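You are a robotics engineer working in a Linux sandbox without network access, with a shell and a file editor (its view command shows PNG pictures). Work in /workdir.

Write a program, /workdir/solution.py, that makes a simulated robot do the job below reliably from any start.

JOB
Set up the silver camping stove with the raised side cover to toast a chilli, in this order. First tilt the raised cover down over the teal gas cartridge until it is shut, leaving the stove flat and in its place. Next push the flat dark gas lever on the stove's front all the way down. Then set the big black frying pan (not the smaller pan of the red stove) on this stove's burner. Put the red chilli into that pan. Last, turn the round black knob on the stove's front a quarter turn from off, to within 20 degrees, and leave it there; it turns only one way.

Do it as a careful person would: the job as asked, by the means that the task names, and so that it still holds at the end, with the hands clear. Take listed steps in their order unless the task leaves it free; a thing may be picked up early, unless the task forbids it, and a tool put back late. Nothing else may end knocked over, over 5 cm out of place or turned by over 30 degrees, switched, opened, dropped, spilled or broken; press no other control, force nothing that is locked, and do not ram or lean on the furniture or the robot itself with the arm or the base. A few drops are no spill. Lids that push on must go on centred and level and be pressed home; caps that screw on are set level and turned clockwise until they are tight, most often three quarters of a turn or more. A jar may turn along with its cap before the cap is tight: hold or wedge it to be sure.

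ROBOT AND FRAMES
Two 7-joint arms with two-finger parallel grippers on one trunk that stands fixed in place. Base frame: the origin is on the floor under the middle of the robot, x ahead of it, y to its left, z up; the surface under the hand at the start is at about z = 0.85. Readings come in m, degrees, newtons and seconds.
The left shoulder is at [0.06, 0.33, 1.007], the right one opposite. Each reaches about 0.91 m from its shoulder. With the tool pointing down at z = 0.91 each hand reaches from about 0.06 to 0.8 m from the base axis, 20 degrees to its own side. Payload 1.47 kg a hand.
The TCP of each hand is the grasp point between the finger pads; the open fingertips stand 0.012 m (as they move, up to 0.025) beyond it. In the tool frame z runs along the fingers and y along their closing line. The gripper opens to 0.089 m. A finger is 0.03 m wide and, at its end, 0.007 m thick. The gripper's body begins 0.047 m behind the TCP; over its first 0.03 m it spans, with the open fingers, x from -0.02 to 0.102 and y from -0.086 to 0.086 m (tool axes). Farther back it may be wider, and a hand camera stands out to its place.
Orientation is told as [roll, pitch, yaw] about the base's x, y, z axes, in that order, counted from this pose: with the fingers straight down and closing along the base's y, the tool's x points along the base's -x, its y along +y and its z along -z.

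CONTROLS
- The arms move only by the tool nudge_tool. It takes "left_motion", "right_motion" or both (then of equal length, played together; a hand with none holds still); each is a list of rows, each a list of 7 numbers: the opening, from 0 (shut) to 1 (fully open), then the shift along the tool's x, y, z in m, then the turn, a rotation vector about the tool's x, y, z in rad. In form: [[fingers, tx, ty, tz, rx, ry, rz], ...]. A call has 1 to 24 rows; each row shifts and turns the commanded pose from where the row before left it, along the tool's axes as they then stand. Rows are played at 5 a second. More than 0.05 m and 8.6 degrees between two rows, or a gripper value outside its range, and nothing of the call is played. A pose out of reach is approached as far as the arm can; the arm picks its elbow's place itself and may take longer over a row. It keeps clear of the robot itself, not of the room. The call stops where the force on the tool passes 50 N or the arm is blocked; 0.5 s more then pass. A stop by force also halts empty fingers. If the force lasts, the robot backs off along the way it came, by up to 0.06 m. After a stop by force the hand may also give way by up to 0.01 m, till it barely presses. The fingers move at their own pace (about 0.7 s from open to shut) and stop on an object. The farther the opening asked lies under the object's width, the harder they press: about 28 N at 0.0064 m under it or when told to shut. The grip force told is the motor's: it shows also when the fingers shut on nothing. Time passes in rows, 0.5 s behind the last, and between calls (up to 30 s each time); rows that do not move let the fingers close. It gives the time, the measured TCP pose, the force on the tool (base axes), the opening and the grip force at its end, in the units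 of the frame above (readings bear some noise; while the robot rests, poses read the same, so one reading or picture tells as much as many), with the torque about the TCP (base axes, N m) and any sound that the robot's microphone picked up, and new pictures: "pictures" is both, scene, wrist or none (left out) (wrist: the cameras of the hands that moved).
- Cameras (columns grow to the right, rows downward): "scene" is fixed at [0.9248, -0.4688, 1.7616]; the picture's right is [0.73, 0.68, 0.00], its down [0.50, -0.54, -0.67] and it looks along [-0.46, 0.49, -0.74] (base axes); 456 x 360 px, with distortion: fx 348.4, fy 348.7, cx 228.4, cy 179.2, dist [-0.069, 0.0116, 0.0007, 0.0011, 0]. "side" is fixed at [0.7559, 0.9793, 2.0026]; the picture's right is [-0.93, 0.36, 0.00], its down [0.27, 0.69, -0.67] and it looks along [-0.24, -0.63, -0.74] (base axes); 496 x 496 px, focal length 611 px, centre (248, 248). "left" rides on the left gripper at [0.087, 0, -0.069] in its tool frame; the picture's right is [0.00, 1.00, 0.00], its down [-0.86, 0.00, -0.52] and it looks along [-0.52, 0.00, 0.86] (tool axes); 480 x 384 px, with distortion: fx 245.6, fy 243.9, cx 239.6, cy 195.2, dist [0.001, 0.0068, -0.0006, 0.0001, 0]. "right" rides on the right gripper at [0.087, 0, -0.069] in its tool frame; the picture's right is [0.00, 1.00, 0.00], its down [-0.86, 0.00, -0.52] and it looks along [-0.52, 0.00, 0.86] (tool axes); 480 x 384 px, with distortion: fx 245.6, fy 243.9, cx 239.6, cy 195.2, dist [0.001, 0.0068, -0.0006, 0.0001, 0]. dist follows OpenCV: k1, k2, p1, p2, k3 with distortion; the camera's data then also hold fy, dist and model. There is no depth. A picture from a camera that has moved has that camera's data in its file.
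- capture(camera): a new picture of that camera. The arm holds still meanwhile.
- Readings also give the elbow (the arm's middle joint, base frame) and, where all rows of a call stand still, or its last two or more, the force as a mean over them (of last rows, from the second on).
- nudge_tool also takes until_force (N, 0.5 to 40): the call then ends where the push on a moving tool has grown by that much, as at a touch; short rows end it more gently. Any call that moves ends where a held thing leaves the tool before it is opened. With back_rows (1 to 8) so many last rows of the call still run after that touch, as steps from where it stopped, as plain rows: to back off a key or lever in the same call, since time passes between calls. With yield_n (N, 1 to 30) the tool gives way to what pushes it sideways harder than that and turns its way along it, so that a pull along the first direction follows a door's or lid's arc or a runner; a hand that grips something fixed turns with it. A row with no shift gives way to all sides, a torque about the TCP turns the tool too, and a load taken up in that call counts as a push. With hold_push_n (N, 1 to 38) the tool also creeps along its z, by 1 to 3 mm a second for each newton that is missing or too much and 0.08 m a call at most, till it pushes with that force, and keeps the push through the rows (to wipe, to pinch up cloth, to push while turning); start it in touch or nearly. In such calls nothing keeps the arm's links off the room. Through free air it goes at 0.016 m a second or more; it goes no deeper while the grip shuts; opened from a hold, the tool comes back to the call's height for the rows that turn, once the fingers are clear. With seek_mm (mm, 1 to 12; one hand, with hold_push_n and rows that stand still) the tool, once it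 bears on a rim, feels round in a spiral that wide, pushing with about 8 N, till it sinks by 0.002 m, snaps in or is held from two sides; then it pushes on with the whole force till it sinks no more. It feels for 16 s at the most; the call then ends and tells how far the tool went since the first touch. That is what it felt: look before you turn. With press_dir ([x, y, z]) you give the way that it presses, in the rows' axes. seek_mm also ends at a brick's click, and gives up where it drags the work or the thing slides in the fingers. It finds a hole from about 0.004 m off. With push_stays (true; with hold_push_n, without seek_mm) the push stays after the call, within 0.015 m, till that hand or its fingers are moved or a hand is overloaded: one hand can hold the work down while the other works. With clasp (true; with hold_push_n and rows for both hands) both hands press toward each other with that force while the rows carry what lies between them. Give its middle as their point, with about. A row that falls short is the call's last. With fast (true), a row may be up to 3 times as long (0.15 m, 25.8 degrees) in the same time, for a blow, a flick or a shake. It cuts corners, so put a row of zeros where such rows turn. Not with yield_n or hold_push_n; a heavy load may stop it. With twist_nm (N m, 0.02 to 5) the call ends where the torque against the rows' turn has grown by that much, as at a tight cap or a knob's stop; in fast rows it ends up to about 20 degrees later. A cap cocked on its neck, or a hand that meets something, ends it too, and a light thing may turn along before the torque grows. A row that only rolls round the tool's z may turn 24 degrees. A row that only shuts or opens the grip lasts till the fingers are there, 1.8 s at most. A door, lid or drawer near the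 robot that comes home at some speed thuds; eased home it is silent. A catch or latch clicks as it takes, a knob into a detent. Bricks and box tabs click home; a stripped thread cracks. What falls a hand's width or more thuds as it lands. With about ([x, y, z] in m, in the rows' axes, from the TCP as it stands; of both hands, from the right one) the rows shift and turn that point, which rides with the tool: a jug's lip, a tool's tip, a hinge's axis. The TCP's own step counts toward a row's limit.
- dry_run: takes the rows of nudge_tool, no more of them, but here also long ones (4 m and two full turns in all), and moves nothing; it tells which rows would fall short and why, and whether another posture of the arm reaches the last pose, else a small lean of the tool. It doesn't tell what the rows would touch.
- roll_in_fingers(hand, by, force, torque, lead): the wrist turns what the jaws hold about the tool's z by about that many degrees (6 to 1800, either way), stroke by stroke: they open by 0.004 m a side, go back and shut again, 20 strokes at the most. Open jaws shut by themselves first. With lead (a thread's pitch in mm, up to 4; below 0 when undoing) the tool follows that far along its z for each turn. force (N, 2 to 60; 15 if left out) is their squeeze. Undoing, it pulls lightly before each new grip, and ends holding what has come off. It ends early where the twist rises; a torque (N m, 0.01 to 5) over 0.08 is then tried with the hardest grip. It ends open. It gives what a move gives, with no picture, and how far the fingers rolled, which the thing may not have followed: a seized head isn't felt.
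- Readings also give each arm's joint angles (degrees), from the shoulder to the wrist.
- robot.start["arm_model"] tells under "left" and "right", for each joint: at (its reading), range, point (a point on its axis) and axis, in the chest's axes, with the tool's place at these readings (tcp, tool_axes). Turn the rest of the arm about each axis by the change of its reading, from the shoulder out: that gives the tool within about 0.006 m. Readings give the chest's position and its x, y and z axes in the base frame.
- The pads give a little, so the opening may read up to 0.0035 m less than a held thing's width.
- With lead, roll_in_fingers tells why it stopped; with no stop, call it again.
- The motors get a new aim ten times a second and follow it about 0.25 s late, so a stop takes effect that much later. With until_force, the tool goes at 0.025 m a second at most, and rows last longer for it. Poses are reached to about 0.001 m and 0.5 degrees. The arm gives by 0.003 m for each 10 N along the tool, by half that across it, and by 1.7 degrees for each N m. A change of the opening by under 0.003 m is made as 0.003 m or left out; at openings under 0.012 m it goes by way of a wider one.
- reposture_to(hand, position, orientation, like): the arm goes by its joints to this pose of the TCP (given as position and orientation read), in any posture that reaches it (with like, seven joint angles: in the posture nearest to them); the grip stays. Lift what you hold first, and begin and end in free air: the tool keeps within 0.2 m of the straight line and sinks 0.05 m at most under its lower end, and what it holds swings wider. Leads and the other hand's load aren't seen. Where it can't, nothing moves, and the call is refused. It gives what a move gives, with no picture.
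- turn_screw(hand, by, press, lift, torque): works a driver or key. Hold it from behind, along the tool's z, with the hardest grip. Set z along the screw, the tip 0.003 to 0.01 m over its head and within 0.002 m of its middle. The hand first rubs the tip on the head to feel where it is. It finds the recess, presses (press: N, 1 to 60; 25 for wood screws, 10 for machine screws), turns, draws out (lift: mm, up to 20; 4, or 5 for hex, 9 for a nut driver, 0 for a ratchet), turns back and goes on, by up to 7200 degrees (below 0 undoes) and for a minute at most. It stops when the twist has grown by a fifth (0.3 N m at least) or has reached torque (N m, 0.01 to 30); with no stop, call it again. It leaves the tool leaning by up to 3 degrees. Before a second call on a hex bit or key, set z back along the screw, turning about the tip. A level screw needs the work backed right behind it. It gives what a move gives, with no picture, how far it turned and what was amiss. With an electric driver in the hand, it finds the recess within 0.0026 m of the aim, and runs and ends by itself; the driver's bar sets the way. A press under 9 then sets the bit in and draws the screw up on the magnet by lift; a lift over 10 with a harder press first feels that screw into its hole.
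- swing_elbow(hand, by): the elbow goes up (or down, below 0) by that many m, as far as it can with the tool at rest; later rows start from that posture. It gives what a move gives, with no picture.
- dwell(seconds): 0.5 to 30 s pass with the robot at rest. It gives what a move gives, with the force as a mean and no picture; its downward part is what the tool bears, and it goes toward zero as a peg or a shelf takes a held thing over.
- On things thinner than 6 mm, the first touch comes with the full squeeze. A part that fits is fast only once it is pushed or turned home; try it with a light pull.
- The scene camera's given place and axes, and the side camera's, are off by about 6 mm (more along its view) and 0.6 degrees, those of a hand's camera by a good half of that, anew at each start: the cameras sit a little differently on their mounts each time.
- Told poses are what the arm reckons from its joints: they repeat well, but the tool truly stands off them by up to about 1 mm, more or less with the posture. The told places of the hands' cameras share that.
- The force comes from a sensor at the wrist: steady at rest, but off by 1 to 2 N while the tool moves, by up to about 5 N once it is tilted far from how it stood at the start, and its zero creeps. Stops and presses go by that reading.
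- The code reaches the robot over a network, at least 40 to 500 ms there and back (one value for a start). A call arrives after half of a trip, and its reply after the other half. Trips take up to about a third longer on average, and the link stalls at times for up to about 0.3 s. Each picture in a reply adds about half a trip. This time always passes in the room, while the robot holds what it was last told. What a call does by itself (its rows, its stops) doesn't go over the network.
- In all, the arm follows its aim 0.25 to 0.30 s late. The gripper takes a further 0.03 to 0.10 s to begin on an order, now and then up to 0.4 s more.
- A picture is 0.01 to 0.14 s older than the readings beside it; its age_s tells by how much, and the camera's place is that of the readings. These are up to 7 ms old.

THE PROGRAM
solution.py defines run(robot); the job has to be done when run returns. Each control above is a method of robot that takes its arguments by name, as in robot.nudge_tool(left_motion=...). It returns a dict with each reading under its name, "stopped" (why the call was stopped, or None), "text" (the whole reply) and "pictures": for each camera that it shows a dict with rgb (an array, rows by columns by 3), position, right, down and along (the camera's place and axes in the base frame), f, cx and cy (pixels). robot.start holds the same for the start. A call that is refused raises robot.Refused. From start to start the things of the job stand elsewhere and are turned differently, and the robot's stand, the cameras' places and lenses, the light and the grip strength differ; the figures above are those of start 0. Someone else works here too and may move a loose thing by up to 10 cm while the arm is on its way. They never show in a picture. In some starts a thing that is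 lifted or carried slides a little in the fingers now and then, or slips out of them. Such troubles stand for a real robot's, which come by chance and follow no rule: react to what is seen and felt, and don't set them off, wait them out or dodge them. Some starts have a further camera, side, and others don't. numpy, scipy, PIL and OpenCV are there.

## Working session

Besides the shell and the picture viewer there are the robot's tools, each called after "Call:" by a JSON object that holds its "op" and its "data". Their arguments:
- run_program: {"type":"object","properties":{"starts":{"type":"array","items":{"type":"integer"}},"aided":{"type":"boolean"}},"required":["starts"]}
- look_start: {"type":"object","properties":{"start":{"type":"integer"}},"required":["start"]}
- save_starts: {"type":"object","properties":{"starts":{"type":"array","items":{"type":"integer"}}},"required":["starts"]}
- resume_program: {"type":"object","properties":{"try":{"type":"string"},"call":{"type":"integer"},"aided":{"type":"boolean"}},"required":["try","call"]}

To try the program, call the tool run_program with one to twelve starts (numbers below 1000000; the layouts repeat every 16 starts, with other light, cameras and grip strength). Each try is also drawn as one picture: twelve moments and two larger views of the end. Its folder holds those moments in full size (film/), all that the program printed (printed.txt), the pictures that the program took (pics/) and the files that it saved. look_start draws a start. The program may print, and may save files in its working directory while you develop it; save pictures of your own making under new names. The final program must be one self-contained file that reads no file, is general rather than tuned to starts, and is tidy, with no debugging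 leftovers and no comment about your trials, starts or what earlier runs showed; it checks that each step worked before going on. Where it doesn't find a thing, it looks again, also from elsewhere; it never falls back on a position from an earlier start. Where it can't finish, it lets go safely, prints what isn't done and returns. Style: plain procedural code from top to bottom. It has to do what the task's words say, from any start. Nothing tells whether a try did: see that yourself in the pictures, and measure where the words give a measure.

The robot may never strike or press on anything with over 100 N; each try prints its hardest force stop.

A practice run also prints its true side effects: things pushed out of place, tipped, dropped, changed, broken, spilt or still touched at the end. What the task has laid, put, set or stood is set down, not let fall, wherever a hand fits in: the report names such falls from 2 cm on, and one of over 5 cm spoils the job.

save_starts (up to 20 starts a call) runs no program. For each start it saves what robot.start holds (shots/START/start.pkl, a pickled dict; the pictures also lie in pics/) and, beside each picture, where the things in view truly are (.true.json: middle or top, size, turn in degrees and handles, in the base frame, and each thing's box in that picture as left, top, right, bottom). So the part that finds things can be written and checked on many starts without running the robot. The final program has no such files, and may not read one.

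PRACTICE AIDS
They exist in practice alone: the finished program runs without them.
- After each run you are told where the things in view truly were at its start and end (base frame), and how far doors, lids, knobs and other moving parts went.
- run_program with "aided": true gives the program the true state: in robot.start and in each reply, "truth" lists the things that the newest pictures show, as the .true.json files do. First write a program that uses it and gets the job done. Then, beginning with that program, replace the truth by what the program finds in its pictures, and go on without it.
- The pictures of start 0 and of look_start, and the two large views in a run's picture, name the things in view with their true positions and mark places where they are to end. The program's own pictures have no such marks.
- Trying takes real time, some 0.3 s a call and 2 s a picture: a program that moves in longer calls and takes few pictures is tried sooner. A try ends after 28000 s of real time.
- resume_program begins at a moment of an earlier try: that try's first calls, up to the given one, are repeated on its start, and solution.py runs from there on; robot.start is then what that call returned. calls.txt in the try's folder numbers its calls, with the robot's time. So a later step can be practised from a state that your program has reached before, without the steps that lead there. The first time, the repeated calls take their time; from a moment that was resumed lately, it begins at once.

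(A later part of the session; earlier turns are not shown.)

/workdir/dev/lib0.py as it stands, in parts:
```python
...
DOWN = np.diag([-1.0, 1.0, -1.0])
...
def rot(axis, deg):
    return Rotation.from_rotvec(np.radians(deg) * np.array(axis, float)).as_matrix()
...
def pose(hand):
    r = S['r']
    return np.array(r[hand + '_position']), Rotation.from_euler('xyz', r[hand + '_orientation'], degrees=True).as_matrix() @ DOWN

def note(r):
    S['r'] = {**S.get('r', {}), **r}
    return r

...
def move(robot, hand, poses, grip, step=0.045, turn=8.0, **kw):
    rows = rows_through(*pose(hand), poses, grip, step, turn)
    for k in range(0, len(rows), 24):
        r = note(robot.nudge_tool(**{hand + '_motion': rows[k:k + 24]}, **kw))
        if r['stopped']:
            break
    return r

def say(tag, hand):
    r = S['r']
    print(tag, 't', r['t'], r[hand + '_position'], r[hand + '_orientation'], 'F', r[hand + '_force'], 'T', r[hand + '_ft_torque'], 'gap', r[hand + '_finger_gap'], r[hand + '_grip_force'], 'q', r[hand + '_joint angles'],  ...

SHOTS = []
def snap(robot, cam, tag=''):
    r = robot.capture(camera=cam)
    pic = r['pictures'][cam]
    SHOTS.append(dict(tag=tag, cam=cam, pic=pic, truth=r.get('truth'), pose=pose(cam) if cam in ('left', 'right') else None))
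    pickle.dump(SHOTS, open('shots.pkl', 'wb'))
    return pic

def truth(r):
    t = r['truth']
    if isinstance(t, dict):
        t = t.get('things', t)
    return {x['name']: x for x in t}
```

Call:
{"op": "run_program", "data": {"starts": [1], "aided": true}}

```text
start 1: the program ran to its end; ended at 40 s after 32 calls; force stops 1, the hardest at 50 N; side effects: stove lever was not taken as far as it goes; picture: runs/002_start1/film.png
truly, at the start (base frame, m): silver stove cartridge cover middle [0.562, -0.266, 0.96], turned to 70.0 degrees (shut 0.0, open 110.0); silver stove gas lever middle [0.417, -0.146, 0.898], slid to 0.0 (shut 0.0, open 0.022); frying pan middle [0.485, 0.25, 0.884], turned 180.0 degrees; silver stove ring top [0.565, -0.058, 0.931], turned 180.0 degrees; chilli middle [0.759, 0.435, 0.86], turned -148.0 degrees; silver stove knob middle [0.42, -0.213, 0.885], turned to 0.0 degrees (shut 0.0, open 140.0); silver stove middle [0.565, -0.093, 0.894], turned 180.0 degrees; silver stove gas valve middle [0.463, -0.213, 0.895], slid to 0.0 (shut 0.0, open 0.011); gas cartridge middle [0.565, -0.213, 0.902], turned 7.0 degrees
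truly, at the end (base frame, m): silver stove cartridge cover middle [0.562, -0.266, 0.96], turned to 70.2 degrees (shut 0.0, open 110.0); silver stove gas lever middle [0.417, -0.146, 0.898], slid to 0.0 (shut 0.0, open 0.022); frying pan middle [0.485, 0.25, 0.884], turned 180.0 degrees; silver stove ring top [0.565, -0.058, 0.931], turned 180.0 degrees; chilli middle [0.759, 0.435, 0.86], turned -148.0 degrees; silver stove knob middle [0.42, -0.213, 0.885], turned to 0.0 degrees (shut 0.0, open 140.0); silver stove middle [0.565, -0.093, 0.894], turned 180.0 degrees; silver stove gas valve middle [0.463, -0.213, 0.895], slid to 0.0 (shut 0.0, open 0.011); gas cartridge middle [0.565, -0.213, 0.902], turned 89.0 degrees; wooden spoon middle [0.43, 0.5, 0.858], turned -85.0 degrees; silver stove cartridge clamp middle [0.67, -0.213, 0.908], slid to 0.0 (shut 0.0, open 0.012); lemongrass stalk middle [0.569, -0.479, 0.858], turned 167.0 degrees; tongs middle [0.534, 0.543, 0.865], turned -95.0 degrees; lemongrass stalk middle [0.579, -0.514, 0.857], turned 172.0 degrees
truly, parts that move: silver stove cartridge cover turns from 0 (shut) to 110 (open) degrees: 70 at the start, 70 to 70.2 on the way, 70.2 at the end; silver stove gas lever slides from 0 (shut) to 22 (open) mm: 0 at the start, 0 to 0 on the way, 0 at the end; silver stove knob turns from 0 (shut) to 140 (open) degrees: 0 at the start, 0 to 0 on the way, 0 at the end; silver stove gas valve slides from 0 (shut) to 11 (open) mm: 0 at the start, 0 to 0 on the way, 0 at the end; silver stove cartridge clamp slides from 0 (shut) to 12 (open) mm: 0 at the start, 0 to 0 on the way, 0 at the end
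gap 0.0888 0.1 q [67.9, -28.4, -35.2, 124.7, -16.3, 79.3, -140.9] stop None {}
3 t 10.8 [0.375, -0.1833, 0.9507] [-0.2, 0.3, -0.1] F [-0.6, -0.3, -0.2] T [0.06, -0.08, 0.01] gap 0.0888 0.1 q [65.9, -28.4, -36.9, 141.1, -18.6, 63.9, -138.9] stop None {}
4 t 13.1 [0.375, -0.1824, 0.9202] [0.1, -25.3, 0.1] F [-0.3, -0.1, -0.4] T [0.03, -0.04, 0.01] gap 0.0888 0.1 q [53.3, -38.2, -24.8, 162.3, -46.5, 39.3, -116.4] stop None {}
5 t 14.9 [0.3754, -0.1825, 0.9291] [0.1, -40.0, -0.2] F [-0.3, 0.2, 0.0] T [0.01, -0.01, -0.02] gap 0.0888 0.0 q [43.2, -42.3, -14.5, 169.3, -65.3, 31.0, -98.6] stop None {}
6 t 17.5 [0.3755, -0.1829, 1.0505] [-0.2, 0.3, 0.2] F [-0.2, 0.3, -0.5] T [-0.04, -0.02, 0.0] gap 0.0888 0.0 q [64.9, -30.6, -31.0, 127.0, -15.4, 80.6, -140.0] stop None {}
7 t 21.4 [0.3736, -0.2133, 0.9999] [0.0, 0.0, 69.9] F [-0.4, 0.0, -0.1] T [0.0, -0.04, 0.0] gap 0.0888 0.1 q [113.5, -78.2, -52.6, 131.4, -54.9, 108.1, -175.3] stop None {}
8 t 23.3 [0.3756, -0.23, 0.9444] [-0.1, -0.1, 69.9] F [0.1, -0.3, 0.1] T [0.05, 0.02, 0.01] gap 0.0888 0.1 q [110.8, -87.5, -57.6, 138.5, -63.1, 108.7, -175.3] stop stopped in row 2 (right hand): the force on the tool passed its limit at 50 N (the readings are from after the stop); the commanded pose is now the measured one {}
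9 t 26.2 [0.3766, -0.2321, 1.0991] [0.2, 0.1, 69.9] F [-0.3, -0.2, -0.2] T [0.04, -0.03, 0.0] gap 0.0888 0.0 q [120.7, -74.2, -42.7, 115.1, -49.9, 121.7, -175.3] stop None {}
0 t 28.2 [0.4553, 0.2507, 1.1504] [0.1, 0.2, 0.0] F [0.7, 0.3, 0.3] T [-0.03, 0.08, 0.01] gap 0.0888 0.0 q [65.2, -18.1, -43.0, 99.2, -12.3, 94.3, -157.3] stop None {}
1 t 30.3 [0.3851, 0.2485, 1.0191] [0.0, -0.1, -0.1] F [0.0, 0.3, 0.0] T [-0.04, -0.01, 0.01] gap 0.0888 0.0 q [59.8, -36.2, -35.8, 133.9, -20.8, 77.5, -145.9] stop None {}
2 t 33.8 [0.3658, 0.2798, 1.0206] [0.0, -0.4, -80.0] F [-0.1, 0.2, 0.2] T [-0.03, -0.02, 0.01] gap 0.0888 0.0 q [130.0, -104.2, -34.7, 128.1, -61.6, 140.7, -175.5] stop None {}
3 t 35.6 [0.3659, 0.2865, 1.01] [0.3, -5.8, -79.7] F [0.4, 0.4, 0.3] T [-0.06, 0.06, 0.01] gap 0.0888 0.1 q [132.0, -112.6, -29.8, 131.0, -64.3, 143.2, -175.5] stop stopped in row 3 (left hand): the arm was blocked (forearm on something outside); the commanded pose is now the measured one {}
4 t 39.0 [0.3663, 0.3102, 1.1495] [-0.1, 0.3, 0.1] F [0.4, 0.3, 0.2] T [-0.05, 0.07, 0.01] gap 0.0888 0.1 q [118.5, -76.3, -33.6, 106.9, -48.9, 134.9, -109.5] stop None {}
dict_keys(['stopped', 'text', 'taken', 'truth', 'pictures'])
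taken
```

```bash
cd /workdir; ls runs/002_start1 runs/002_start1/pics | head -60; head -c 2500 runs/002_start1/printed.txt; cat > tools/shots.py <<'E'
import pickle, sys, numpy as np, cv2
sh=pickle.load(open(sys.argv[1]+'/shots.pkl','rb'))
ids=list(map(int,sys.argv[4:])) or range(len(sh)); cols=int(sys.argv[2]); k=float(sys.argv[3])
ims=[]
for i in ids:
    im=cv2.resize(cv2.resize(sh[i]['pic']['rgb'][:,:,::-1],(480,384)),None,fx=k,fy=k,interpolation=cv2.INTER_CUBIC); cv2.putText(im,f"{i} {sh[i]['tag']}",(5,22),0,0.7,(0,255,255),2); ims.append(im)
while len(ims)%cols: ims.append(ims[0]*0)
cv2.imwrite('/workdir/view/a.png',np.vstack([np.hstack(ims[j:j+cols]) for j in range(0,len(ims),cols)]))
E
python3 tools/shots.py runs/002_start1 4 1
```

```text
runs/002_start1:
calls.txt
film
film.png
pics
printed.txt
shots.pkl
solution.py

runs/002_start1/pics:
000_left.json
000_left.png
000_right.json
000_right.png
000_scene.json
000_scene.png
000_side.json
000_side.png
003_right.json
003_right.png
006_right.json
006_right.png
008_right.json
008_right.png
010_right.json
010_right.png
013_right.json
013_right.png
015_right.json
015_right.png
017_right.json
017_right.png
020_right.json
020_right.png
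022_right.json
022_right.png
024_right.json
024_right.png
027_left.json
027_left.png
029_left.json
029_left.png
032_left.json
032_left.png
034_left.json
034_left.png
037_left.json
037_left.png
038_left.json
038_left.png
<class 'list'> [{'name': 'silver stove cartridge cover', 'centre': [0.562, -0.266, 0.96], 'handles': [[0.477, -0.272, 0.997]], 'moves': 'turns', 'axis': [1.0, 0.0, 0.0], 'pivot': [0.565, -0.259, 0.91], 'now': 70.0, 'shut_open': [0.0, 110.0]}, {'name': 'silver stove gas lever', 'centre': [0.417, -0.146, 0.898], 'ha
t: 1.6
left_position: [0.36, 0.3003, 1.1989]
left_orientation: [-0.2, 0.0, -0.1]
left_force: [0.6, 0.2, 0.4]
left_ft_torque: [-0.03, 0.09, 0.01]
left_finger_gap: 0.0888
left_grip_force: 0.0
left_joint angles: [60.1, -36.1, -30.7, 103.3, -18.3, 107.8, -151.5]
left_elbow: [0.0151, 0.461, 1.2699]
right_position: [0.3288, -0.2114, 1.2339]
right_orientation: [0.0, 0.0, 0.0]
right_force: [-0.4, 0.0, -0.2]
right_ft_torque: [0.0, -0.06, 0.0]
right_finger_gap: 0.0888
right_grip_force: 0.1
right_joint angles: [69.6, -30.8, -25.9, 95.7, -14.0, 111.9, -138.3]
right_elbow: [0.0429, -0.4411, 1.283]
left joints allow a turn about the tool's z of: [80.0, -360.0]
chest position: [0.0, -0.0, 1.007]
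chest axes: [[1.0, 0.0, 0.0], [0.0, 1.0, 0.0], [0.0, 0.0, 1.0]]
0 t 4.4 [0.5349, -0.1128, 1.15] [0.0, 0.0, 0.0] F [-0.2, -0.3, -0.5] T [0.06, -0.02, 0.01] gap 0.0888 0.1 q [60.4, 16.4, -46.2, 71.0, 11.9, 97.3, -163.1] stop None {}
1 t 6.9 [0.5055, -0.1437, 1.0803] [0.0, 0.0, 0.0] F [-0.4, -0.2, -0.1] T [0.04, -0.05, 0.0] gap 0.0888 0.0 q [66.9, 1.2, -44.8, 97.3, 0.9, 81.8, -158.0] stop None {}
2 t 8.9 [0.3953, -0.1834, 1.0494] [0.1, -0.2, 0.0] F [-0.5, 0.2, 0.1] T [-0.03, -0.04, 0.0] gap 0.0888 0.1 q [67.9, -28.4, -35.2, 124.7, -16.3, 79.3, -140.9] stop None {}
3 t 10.8 [0.375, -0.1833, 0.9507] [-0.2, 0.3, -0.1] F [-0.6, -0.3, -0.2] T [0.06, -0.08, 0.01] gap 0.0888 0.1 q [65.9, -28.4, -36.9, 141.1, -18.6, 63.9, -138.9] stop None {}
4 t 13.1 [0.375, -0.1824, 0.9202] [0.1, -25.3, 0.1] F [-0.3, -0.1, -0.4] T [0.03, -0.04, 0.01] gap 0.0888 0.1 q [53.3, -38.2, -24.8, 162.3, -46.5, 39.3, -116.4] stop None {}
5 t 14.9 [0.3754, -0.1825, 0.9291] [0.1, -40.0, -0.2] F [-0.3, 0.2, 0.0] T [0.01, -0.01, -0.02] gap 0.0888 0.0 q [43.2, -42.3, -14.5, 169.3, -65.3, 31.0, -98.6] stop None {}
6 t 17.5 [0.3755, -0.1829, 1.0505] [-0.2, 0.3, 0.2] F [-0.2, 0.3, -0.5] T [-0.04, -0.02, 0.0] gap 0.0888 0.0 q [64.9, -30.6, -31.0, 127.0, -15.4, 80.6, -140.0] stop None {}
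7 t 21.4 [0.3736, -0.2133, 0.9999] [0.0, 0.0, 69.9] F [-0.4, 0.0, -0.1] T [0.0, -0.04, 0.0] gap 0.0888 0.1 q [113.5, -78.2, -52.6, 131.4, -54.9, 108.1, -175.3] stop None {}
8 t 23.3 [0.3756, -0.23, 0.9444] [-0.1, -0.1, 69.9] F [0.1
```

View /workdir/view/a.png

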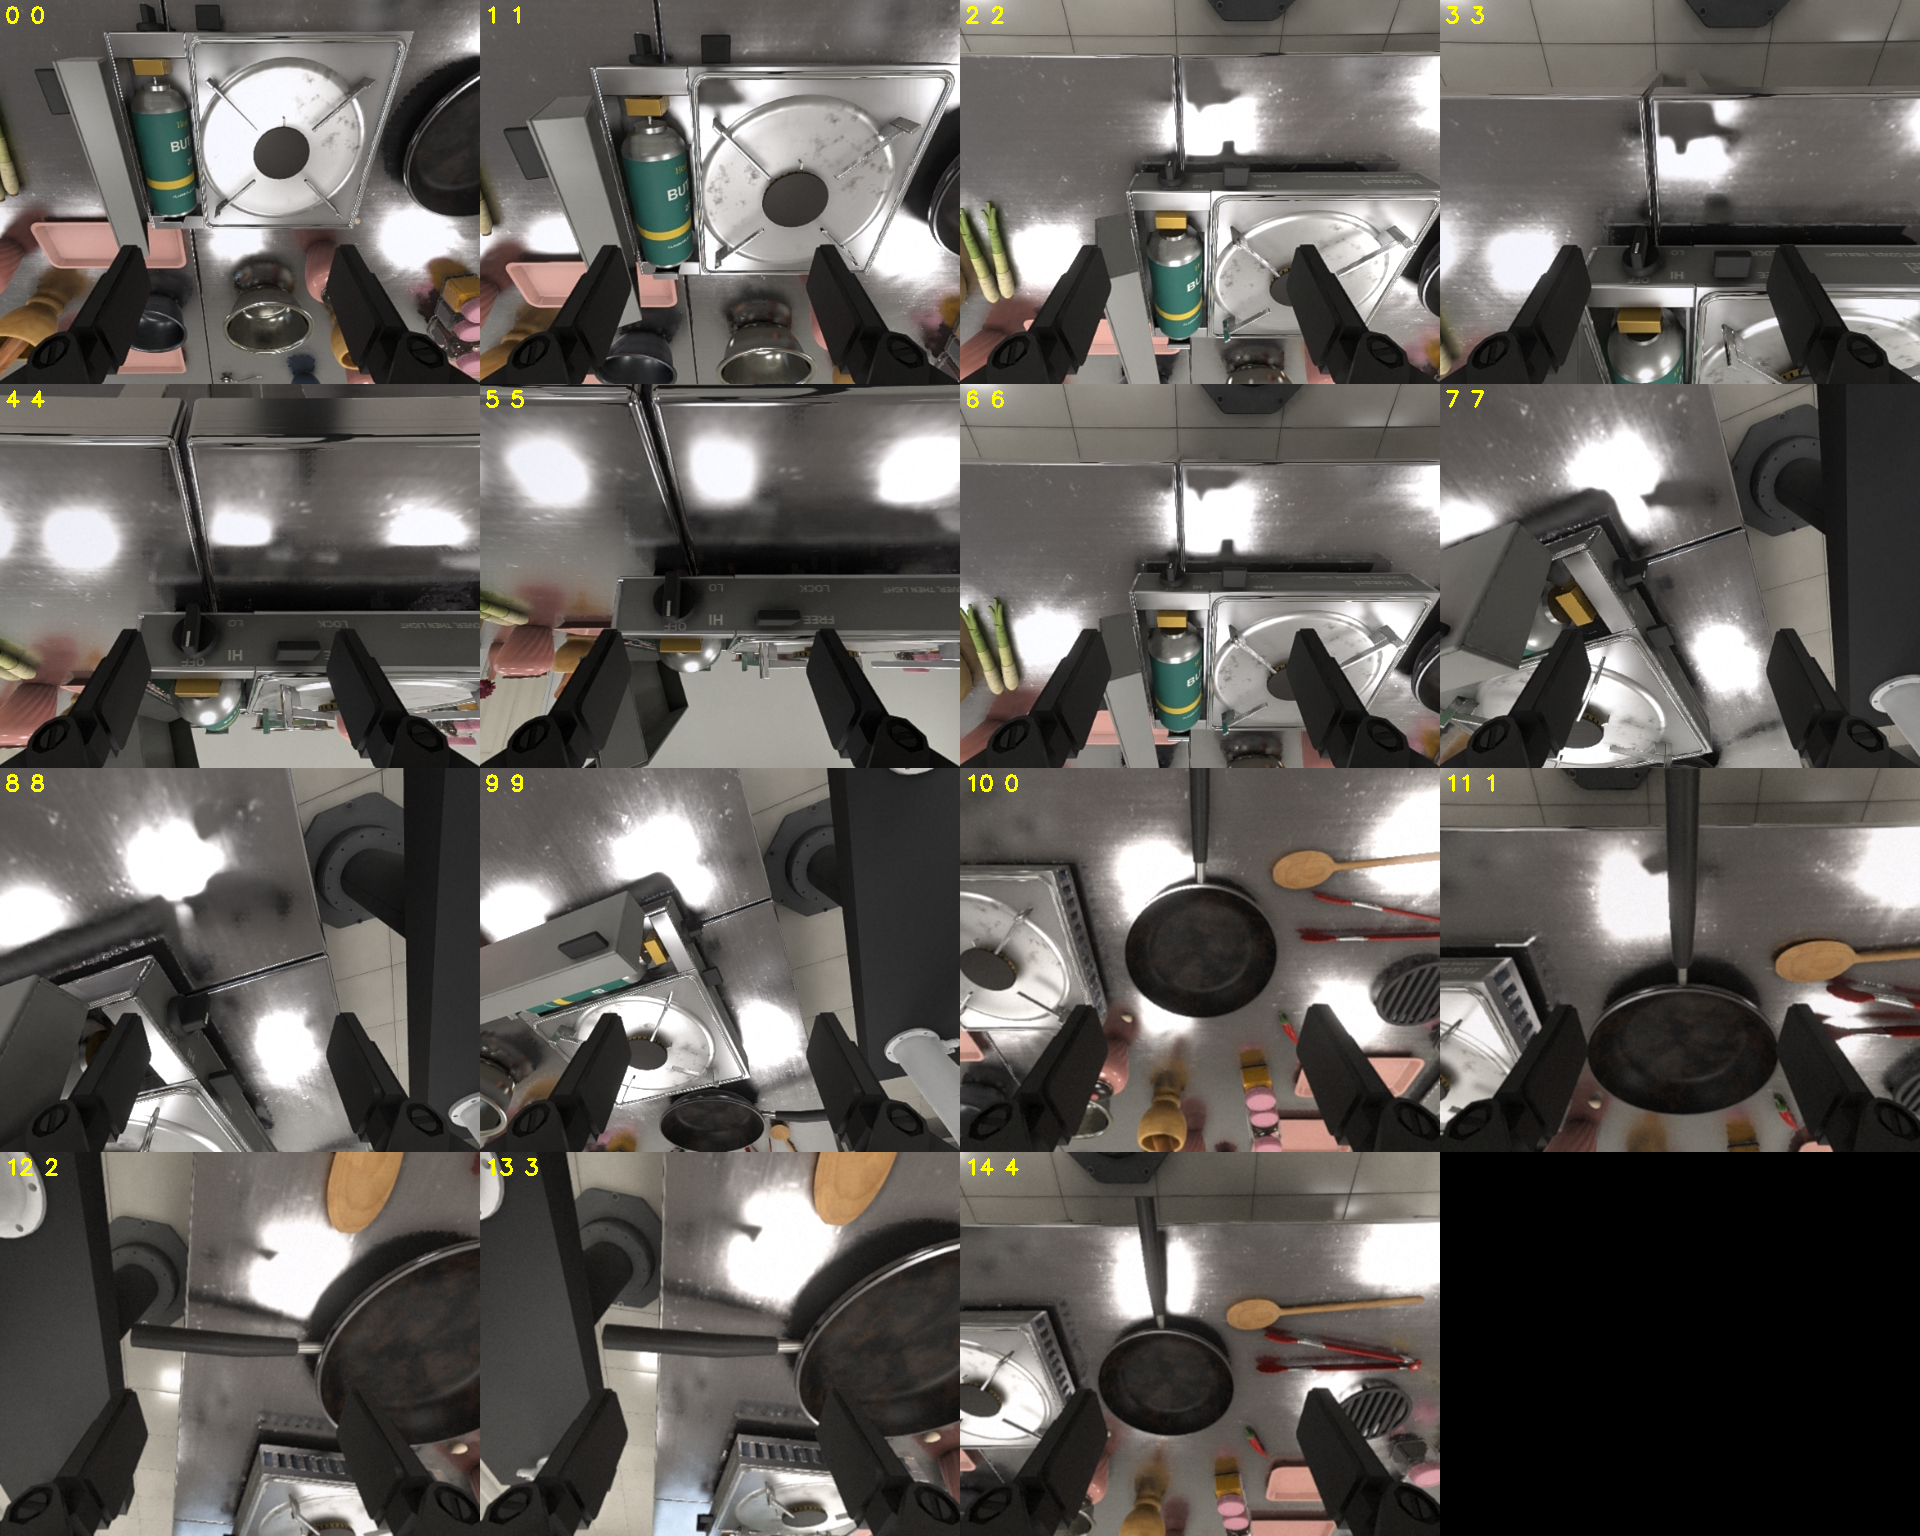

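```bash
cd /workdir; cat > tools/geo.py <<'E'
import numpy as np, cv2, pickle
np.set_printoptions(precision=4, suppress=True)
def K(p): return np.array([[p['f'],0,p['cx']],[0,p.get('fy',p['f']),p['cy']],[0,0,1]])
def D(p): return np.array(p.get('dist',np.zeros(5)),float)
def A(p): return np.array([p['right'],p['down'],p['along']],float)
def project(p,P):
    P=np.asarray(P,float).reshape(-1,3); c=(P-p['position'])@A(p).T
    return cv2.projectPoints(c,np.zeros(3),np.zeros(3),K(p),D(p))[0].reshape(-1,2)
def ray(p,uv):
    n=cv2.undistortPoints(np.array(uv,float).reshape(-1,1,2),K(p),D(p)).reshape(-1,2)
    d=np.c_[n,np.ones(len(n))]@A(p); return d/np.linalg.norm(d,axis=1,keepdims=True)
def tri(obs):
    M=np.zeros((3,3));b=np.zeros(3)
    for p,uv in obs:
        d=ray(p,uv)[0];N=np.eye(3)-np.outer(d,d);M+=N;b+=N@p['position']
    P=np.linalg.solve(M,b); return P,[float(np.linalg.norm(project(p,P)[0]-uv).round(1)) for p,uv in obs]
def ortho(p,o,u,v,nu,nv,res):
    a,b=np.meshgrid(np.arange(nu),np.arange(nv))
    P=np.array(o)+res*(a[...,None]*np.array(u)+b[...,None]*np.array(v))
    uv=project(p,P).reshape(nv,nu,2).astype(np.float32)
    return cv2.remap(p['rgb'],uv[...,0],uv[...,1],cv2.INTER_CUBIC)
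def crop(p,x0,y0,w,h,k,gam=0.6):
    im=cv2.resize(p['rgb'][y0:y0+h,x0:x0+w,::-1],None,fx=k,fy=k,interpolation=cv2.INTER_CUBIC)
    im=(255*(im/255.)**gam).astype(np.uint8)
    for x in range((x0+9)//10*10,x0+w,10):
        X=int((x-x0+.5)*k); cv2.line(im,(X,0),(X,8),(0,255,255)); 
        if x%20==0: cv2.putText(im,str(x),(X-12,20),0,.4,(0,255,255))
    for y in range((y0+9)//10*10,y0+h,10):
        Y=int((y-y0+.5)*k); cv2.line(im,(0,Y),(8,Y),(0,255,255)); cv2.putText(im,str(y),(10,Y+4),0,.4,(0,255,255))
    return im
E
python3 - <<'E'
import sys; sys.path.insert(0,'/workdir/tools')
from geo import *
sh=pickle.load(open('/workdir/runs/002_start1/shots.pkl','rb'))
P=[s['pic'] for s in sh]
a=crop(P[1],100,15,180,110,5);b=crop(P[3],140,220,180,110,5);c=crop(P[5],140,170,200,110,4.5);d=crop(P[8],120,200,180,110,5)
c=cv2.resize(c,(900,550))
cv2.imwrite('/workdir/view/a.png',np.vstack([np.hstack([a,b]),np.hstack([c,d])]))
for s in sh[-1]['truth']: print(s)
E
```

```text
{'name': 'silver stove cartridge cover', 'centre': [0.562, -0.266, 0.96], 'handles': [[0.477, -0.272, 0.997]], 'moves': 'turns', 'axis': [1.0, 0.0, 0.0], 'pivot': [0.565, -0.259, 0.91], 'now': 70.2, 'shut_open': [0.0, 110.0]}
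{'name': 'silver stove gas lever', 'centre': [0.417, -0.146, 0.898], 'handles': [[0.414, -0.146, 0.898]], 'moves': 'slides', 'axis': [0.0, 0.0, -1.0], 'now': 0.0, 'shut_open': [0.0, 0.022]}
{'name': 'frying pan', 'centre': [0.485, 0.25, 0.884], 'size': [0.411, 0.24, 0.069], 'yaw': 180.0, 'tilt': 0, 'foot_top_z': [0.85, 0.919]}
{'name': 'silver stove ring', 'top': [0.565, -0.058, 0.931], 'size': [0.17, 0.17], 'yaw': 180.0}
{'name': 'chilli', 'centre': [0.759, 0.435, 0.86], 'size': [0.123, 0.018, 0.02], 'yaw': -148.0, 'tilt': 0, 'foot_top_z': [0.85, 0.87]}
{'name': 'silver stove knob', 'centre': [0.42, -0.213, 0.885], 'handles': [[0.413, -0.213, 0.885]], 'moves': 'turns', 'axis': [-1.0, 0.0, 0.0], 'pivot': [0.43, -0.213, 0.885], 'now': 0.0, 'shut_open': [0.0, 140.0]}
{'name': 'silver stove', 'centre': [0.565, -0.093, 0.894], 'size': [0.27, 0.33, 0.089], 'yaw': 180.0, 'tilt': 0, 'foot_top_z': [0.85, 0.939]}
{'name': 'silver stove gas valve', 'centre': [0.463, -0.213, 0.895], 'moves': 'slides', 'axis': [1.0, 0.0, 0.0], 'now': 0.0, 'shut_open': [0.0, 0.011]}
{'name': 'gas cartridge', 'centre': [0.565, -0.213, 0.902], 'size': [0.066, 0.066, 0.183], 'yaw': 89.0, 'tilt': 90, 'foot_top_z': [0.869, 0.935]}
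{'name': 'wooden spoon', 'centre': [0.43, 0.5, 0.858], 'size': [0.299, 0.048, 0.016], 'yaw': -85.0, 'tilt': 0, 'foot_top_z': [0.85, 0.866], 'handles': [[0.425, 0.559, 0.856]]}
{'name': 'silver stove cartridge clamp', 'centre': [0.67, -0.213, 0.908], 'moves': 'slides', 'axis': [-1.0, 0.0, 0.0], 'now': 0.0, 'shut_open': [0.0, 0.012]}
{'name': 'lemongrass stalk', 'centre': [0.569, -0.479, 0.858], 'size': [0.19, 0.019, 0.018], 'yaw': 167.0, 'tilt': 1, 'foot_top_z': [0.846, 0.869]}
{'name': 'tongs', 'centre': [0.534, 0.543, 0.865], 'size': [0.269, 0.045, 0.03], 'yaw': -95.0, 'tilt': 0, 'foot_top_z': [0.85, 0.88], 'handles': [[0.522, 0.576, 0.865]]}
{'name': 'lemongrass stalk', 'centre': [0.579, -0.514, 0.857], 'size': [0.19, 0.019, 0.018], 'yaw': 172.0, 'tilt': 1, 'foot_top_z': [0.846, 0.869]}
```

View /workdir/view/a.png

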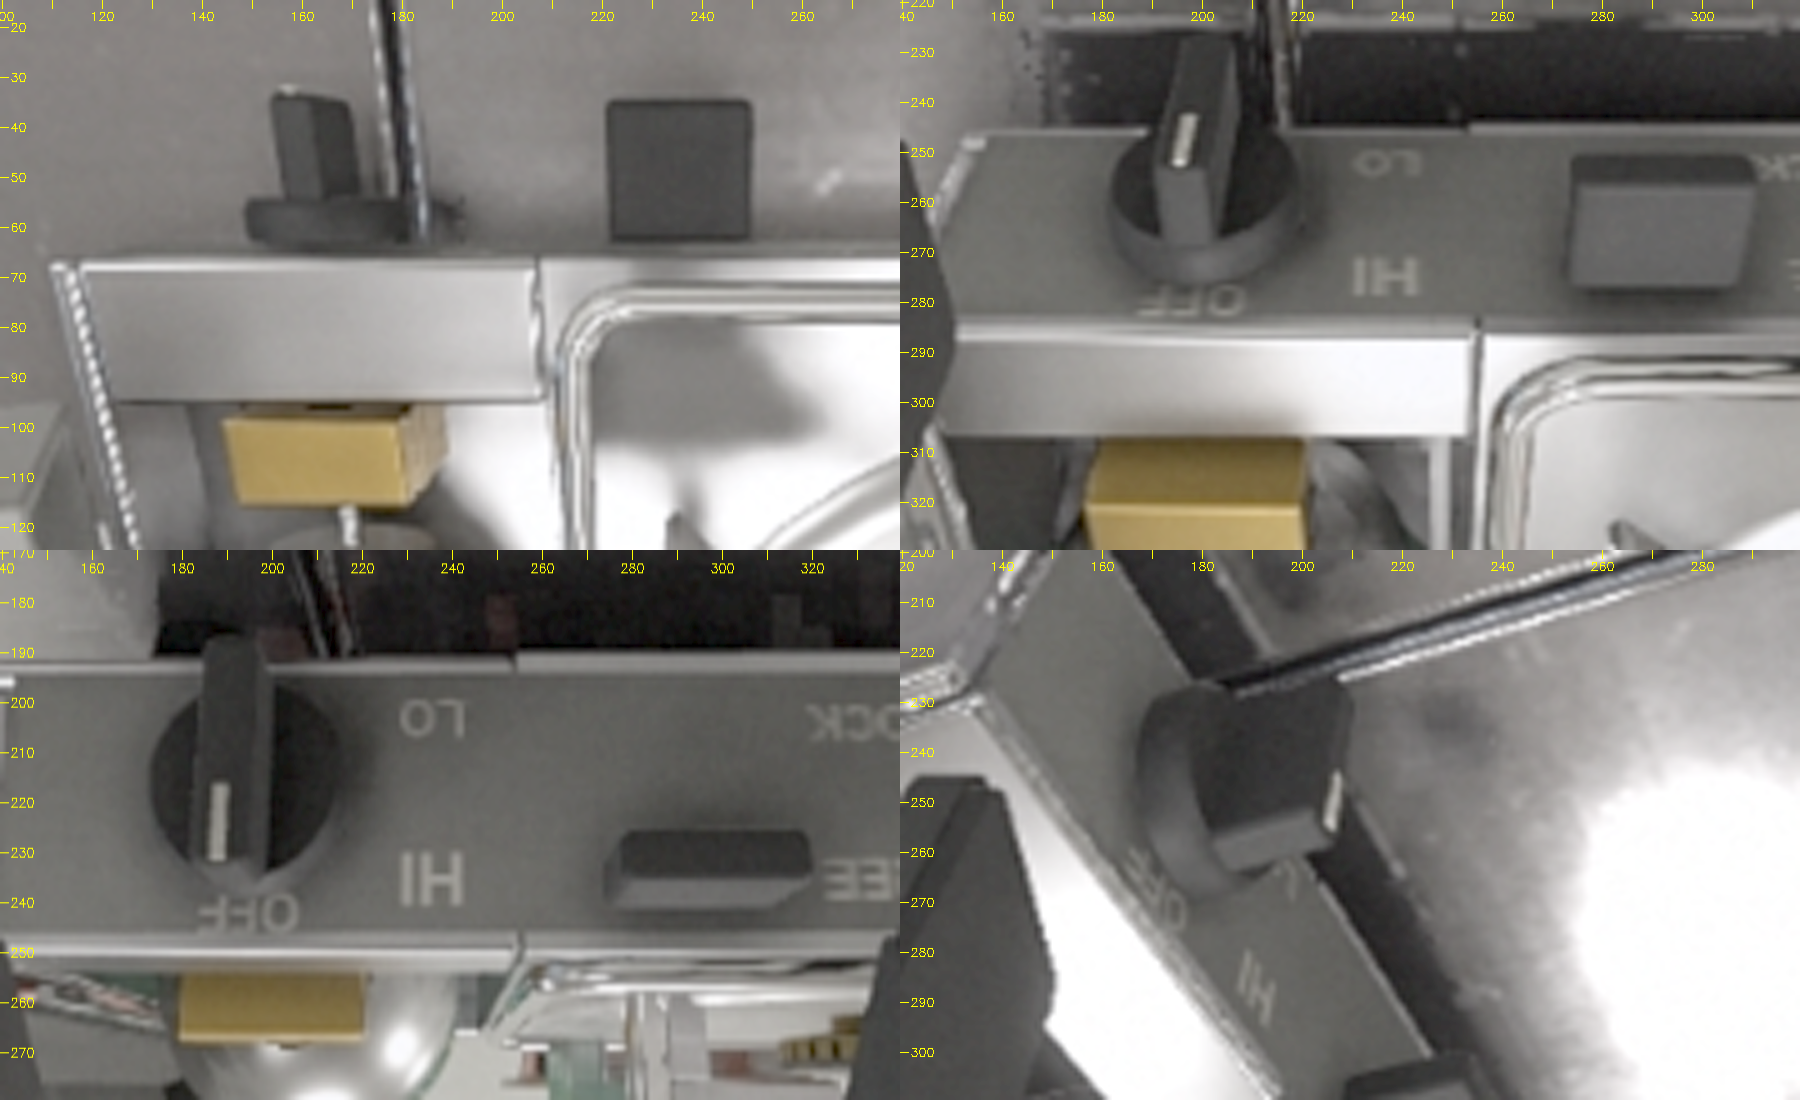

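```bash
cd /workdir; python3 - <<'E'
import sys; sys.path.insert(0,'/workdir/tools')
from geo import *
sh=pickle.load(open('/workdir/runs/002_start1/shots.pkl','rb'))
P=[s['pic'] for s in sh]
c=np.array([0.565,-0.093,0])
def t(n,**o):
    X,e=tri([(P[int(k[1:])],v) for k,v in o.items()]); print(n,X-c,e)
t('lever f r',v1=(221,34.5),v3=(274,256),v5=(277,234))
t('lever f l',v1=(250,34.5),v3=(310.5,256),v5=(320,234))
t('lever b r',v1=(221.5,62.5),v3=(273.5,277),v5=(274,240.5))
t('lever b l',v1=(249.5,62.5),v3=(307,277),v5=(312,240.5))
t('lever f bottom',v3=(274,250.5),v5=(277.5,225.5))
t('ridge top f r',v1=(154,33.5),v3=(190.5,253),v5=(182.5,232))
t('ridge top f l',v1=(162.5,33.5),v3=(200,253),v5=(194,232))
t('ridge top b r',v1=(156.5,54),v3=(193.5,267))
t('ridge top b l',v1=(164.5,54),v3=(202,267))
t('ridge bot r',v3=(196.5,227),v5=(185,186.5))
t('mark top',v3=(195.5,252.5),v5=(188,231.5),v8=(206,255.5))
t('mark bot',v3=(197,242.5),v5=(188.5,216),v8=(207.5,244))
t('disc r',v1=(148.5,55),v3=(182,256),v5=(173,215))
t('disc l',v1=(184,55),v3=(219,255),v5=(214.5,214))
t('brass r',v1=(144,98.5),v3=(177,320.5),v5=(179,267.5))
t('brass l',v1=(179,98.5),v3=(220.5,320.5),v5=(220,267.5))
t('seam top',v1=(207,66),v3=(255,284),v5=(255,248))
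t('seam bot',v3=(253,245),v5=(254,190))
a=crop(P[0],20,0,240,280,3.4);b=crop(P[9],0,100,250,280,3.4)
cv2.imwrite('/workdir/view/a.png',np.hstack([a,b]))
E
```

```text
lever f r [-0.1544 -0.0669  0.9007] [1.3, 1.8, 1.9]
lever f l [-0.1543 -0.042   0.9007] [1.0, 2.0, 1.6]
lever b r [-0.1338 -0.0664  0.9014] [1.0, 2.2, 1.7]
lever b l [-0.1337 -0.0416  0.9013] [1.0, 2.4, 1.9]
lever f bottom [-0.1575 -0.0673  0.8971] [0.3, 0.4]
ridge top f r [-0.1555 -0.1234  0.8994] [1.5, 2.1, 1.9]
ridge top f l [-0.1555 -0.1166  0.8994] [1.8, 2.3, 2.0]
ridge top b r [-0.1395 -0.1243  0.8954] [0.5, 0.6]
ridge top b l [-0.1395 -0.1177  0.8952] [0.1, 0.1]
ridge bot r [-0.1586 -0.1234  0.8728] [0.0, 0.0]
mark top [-0.1598 -0.1194  0.9012] [0.3, 0.3, 0.2]
mark bot [-0.1599 -0.1199  0.8917] [0.1, 0.5, 0.4]
disc r [-0.139  -0.1348  0.8853] [0.7, 1.6, 1.0]
disc l [-0.1391 -0.1052  0.8842] [3.2, 1.9, 2.9]
brass r [-0.1064 -0.1356  0.9175] [1.1, 2.6, 1.9]
brass l [-0.1063 -0.1045  0.9175] [1.1, 2.7, 1.9]
seam top [-0.1314 -0.0793  0.9059] [1.3, 2.6, 2.0]
seam bot [-0.1343 -0.0794  0.8663] [0.1, 0.1]
```

View /workdir/view/a.png

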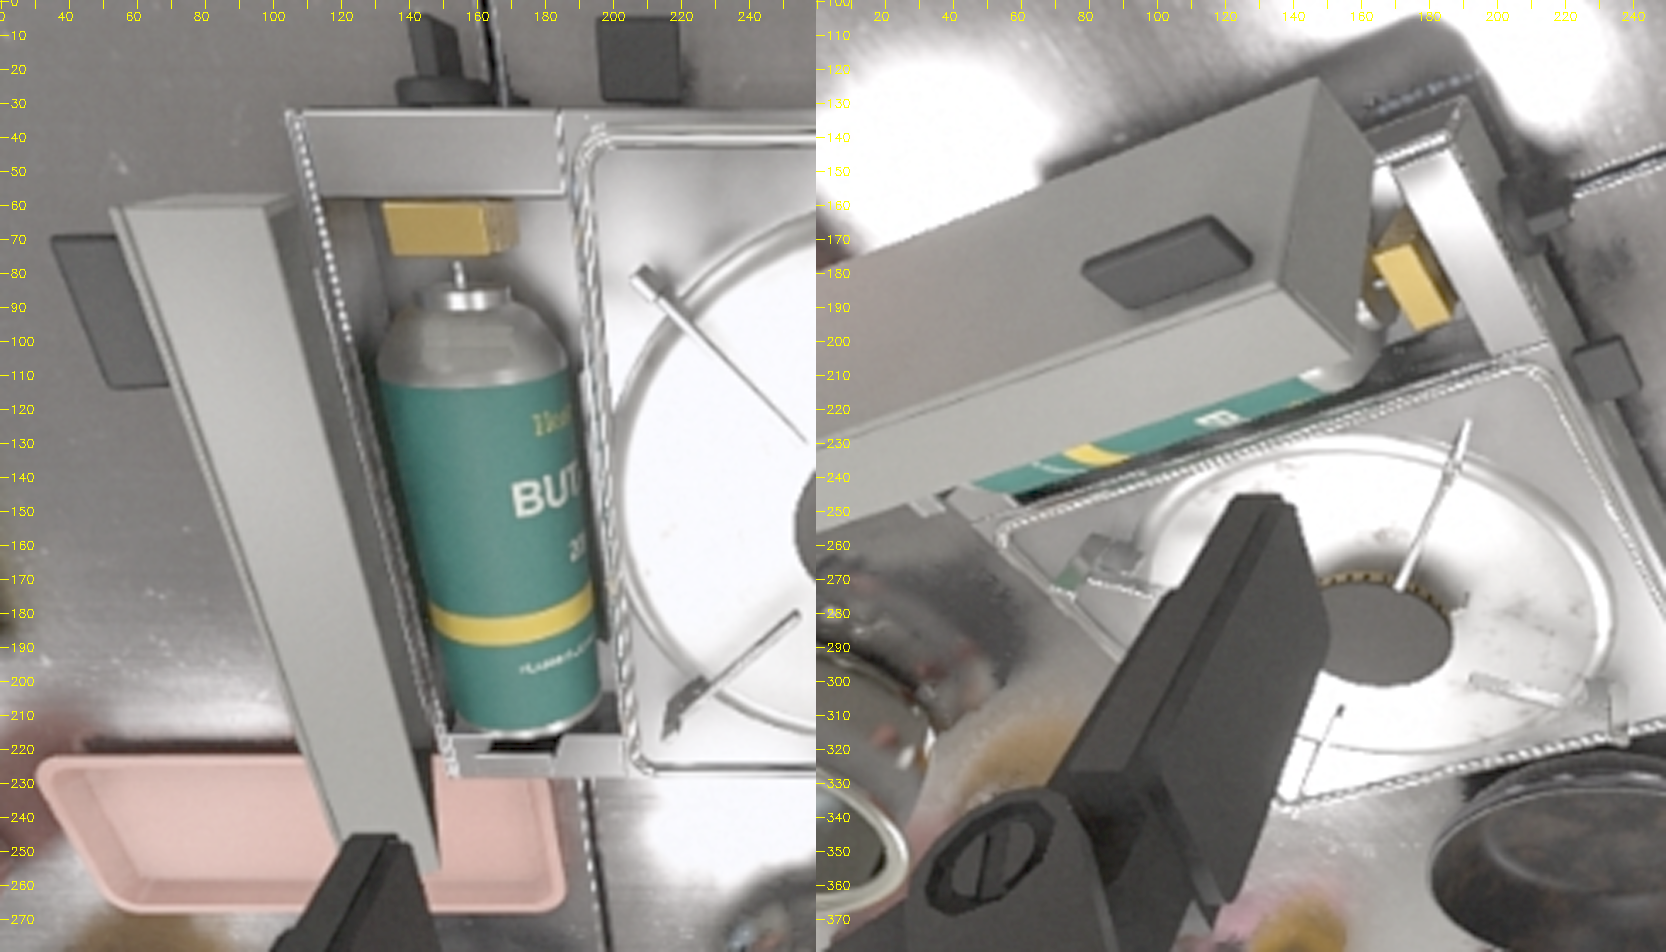

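```bash
cd /workdir; python3 - <<'E'
import sys; sys.path.insert(0,'/workdir/tools')
from geo import *
sh=pickle.load(open('/workdir/runs/002_start1/shots.pkl','rb'))
P=[s['pic'] for s in sh]
c=np.array([0.565,-0.093,0])
def t(n,**o):
    X,e=tri([(P[int(k[1:])],v) for k,v in o.items()]); X=X-c
    d=X-[0,-0.166,0.91]; a=np.radians(70); print(n,X,e,'shut:',np.array([d[0],d[1]*np.cos(a)+d[2]*np.sin(a),-d[1]*np.sin(a)+d[2]*np.cos(a)]))
t('top front free',v0=(53,61.5),v9=(136,183))
t('lip front',v0=(97,60.5),v9=(159,205))
t('top front hinge',v0=(74,57),v9=(147,123))
t('tab',v0=(35,69),v9=(127,174))
t('tab2',v0=(52,113),v9=(93,188))
t('burner',v0=(281,152),v9=(163,285.5))
a=crop(P[10],130,0,220,270,3);b=crop(P[12],120,80,360,270,3)
cv2.imwrite('/workdir/view/a.png',np.hstack([a,b]))
E
```

```text
top front free [-0.1086 -0.1639  0.9999] [3.0, 3.1] shut: [-0.1086  0.0852  0.0288]
lip front [-0.1091 -0.1348  0.99  ] [2.9, 2.7] shut: [-0.1091  0.0859 -0.002 ]
top front hinge [-0.1087 -0.1923  0.923 ] [1.2, 1.3] shut: [-0.1087  0.0032  0.0291]
tab [-0.1059 -0.1751  1.0038] [6.7, 7.5] shut: [-0.1059  0.085   0.0406]
tab2 [-0.0737 -0.174   1.0044] [7.1, 9.0] shut: [-0.0737  0.086   0.0398]
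burner [0.0004 0.0337 0.9181] [0.1, 0.1] shut: [ 0.0004  0.0759 -0.1849]
```

View /workdir/view/a.png

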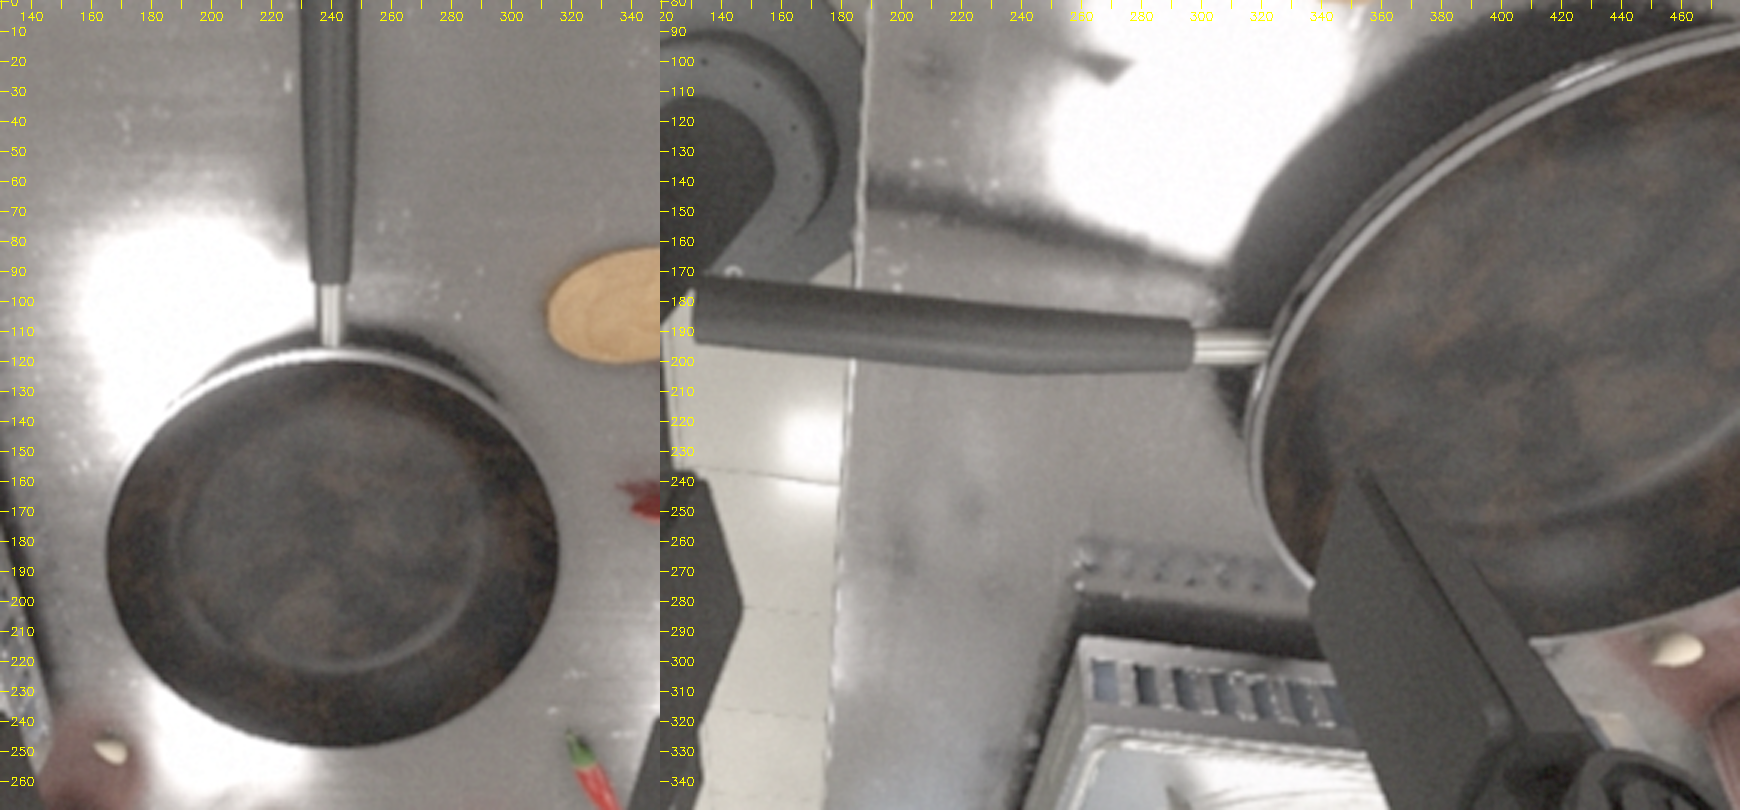

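```bash
cd /workdir; python3 - <<'E'
import sys; sys.path.insert(0,'/workdir/tools')
from geo import *
sh=pickle.load(open('/workdir/runs/002_start1/shots.pkl','rb'))
P=[s['pic'] for s in sh]
c=np.array([0.5705,0.25,0])
def t(n,**o):
    X,e=tri([(P[int(k[1:])],v) for k,v in o.items()]); X=X-c; print(n,X,e)
t('handle start',v10=(239.5,94),v12=(297.5,194.5),v11=(242.5,199))
t('stub start',v10=(239.5,115),v12=(322,195))
t('handle end',v14=(184,46),v12=(132,182.5))
E
cat > dev/e2.py <<'E'
def run(robot):
    note(robot.start)
    T = truth(robot.start)
    st = T['silver stove']; yaw = st['yaw'] - 180
    Q = rot(Z, yaw); c = np.array([*st['centre'][:2], 0])
    W = lambda x, y, z: c + Q @ np.array([x, y, z])
    H = Q @ DOWN
    move(robot, 'left', [(np.array([0.40, 0.25, 1.2]), DOWN)], 1)
    move(robot, 'right', [(W(-0.2, -0.06, 1.1), H), (W(-0.2, -0.06, 0.9), H)], 0)
    r = move(robot, 'right', [(W(-0.2, -0.06, 0.86), H)], 0, step=0.002, until_force=3); say('counter', 'right'); print(r['text'][-300:])
    move(robot, 'right', [(W(-0.2, -0.06, 1.1), H), (W(0, -0.22, 1.1), H)], 0)
    TIP = 0.025
    def cov(a, u, v):
        a = np.radians(a)
        return W(0, -0.166 + u * np.cos(a) - v * np.sin(a) - 0.007, 0.91 + u * np.sin(a) + v * np.cos(a) + TIP)
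    move(robot, 'right', [(cov(85, 0.068, 0.029), H)], 0); say('pre', 'right')
    snap(robot, 'right', 'pre')
    for a in (72, 65, 55, 45, 35, 25, 15, 8, 4):
        r = move(robot, 'right', [(cov(a, 0.068, 0.029), H)], 0, step=0.004, until_force=15); say(a, 'right')
        snap(robot, 'right', str(a))
        print('   cover', truth(SHOTS[-1])['silver stove cartridge cover']['now'], [l for l in r['text'].split('\n') if 'sound' in l or 'hear' in l])
    p, _ = pose('right')
    r = move(robot, 'right', [(p - 0.015 * Z, H)], 0, step=0.002, until_force=12); say('home', 'right'); print(r['text'][-400:])
    move(robot, 'right', [(p + 0.08 * Z, H), (W(-0.158, -0.053, 1.05), H)], 0)
    snap(robot, 'right', 'shut'); print('   cover', truth(SHOTS[-1])['silver stove cartridge cover']['now'])
    move(robot, 'right', [(W(-0.158, -0.053, 0.901 + TIP + 0.01), H)], 0)
    snap(robot, 'right', 'over lever')
    for d in (0, 0.004, 0.008, 0.012, 0.016, 0.02, 0.024, 0.028):
        r = move(robot, 'right', [(W(-0.158, -0.053, 0.901 + TIP - d), H)], 0, step=0.002, until_force=30); say(d, 'right')
        print([l for l in r['text'].split('\n') if 'sound' in l or 'hear' in l])
        if r['stopped'] or r['right_force'][2] > 30: break
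    move(robot, 'right', [(W(-0.158, -0.053, 0.97), H)], 0)
    snap(robot, 'right', 'lever down'); print(truth(SHOTS[-1])['silver stove gas lever'])
    move(robot, 'right', [(W(-0.16, -0.25, 1.15), H)], 1)
    pan = np.array([*T['frying pan']['centre'][:2], 0]) + 0.0855 * X
    g = pan + np.array([-0.16, 0, 0.9])
    move(robot, 'left', [(g + 0.1 * Z, DOWN), (g, DOWN)], 0.6); say('at handle', 'left')
    snap(robot, 'left', 'at handle')
    note(robot.nudge_tool(left_motion=[[0, 0, 0, 0, 0, 0, 0]] * 3)); say('shut', 'left')
    for d in (0.01, 0.03, 0.06):
        move(robot, 'left', [(g + d * Z, DOWN)], 0, step=0.005); say(d, 'left')
        snap(robot, 'left', 'lift'); print(truth(SHOTS[-1])['frying pan'])
    snap(robot, 'side'); snap(robot, 'scene')
    move(robot, 'left', [(g, DOWN)], 0, step=0.005); say('down', 'left')
    note(robot.nudge_tool(left_motion=[[0.6, 0, 0, 0, 0, 0, 0]] * 3))
    move(robot, 'left', [(g + 0.15 * Z, DOWN)], 0.6)
E
cat dev/lib0.py dev/e2.py > solution.py
```

```text
handle start [-0.1485  0.0027  0.8856] [4.0, 4.2, 1.5]
stub start [-0.1212  0.0027  0.8769] [3.0, 4.1]
handle end [-0.2954  0.0006  0.9019] [0.5, 0.6]
```

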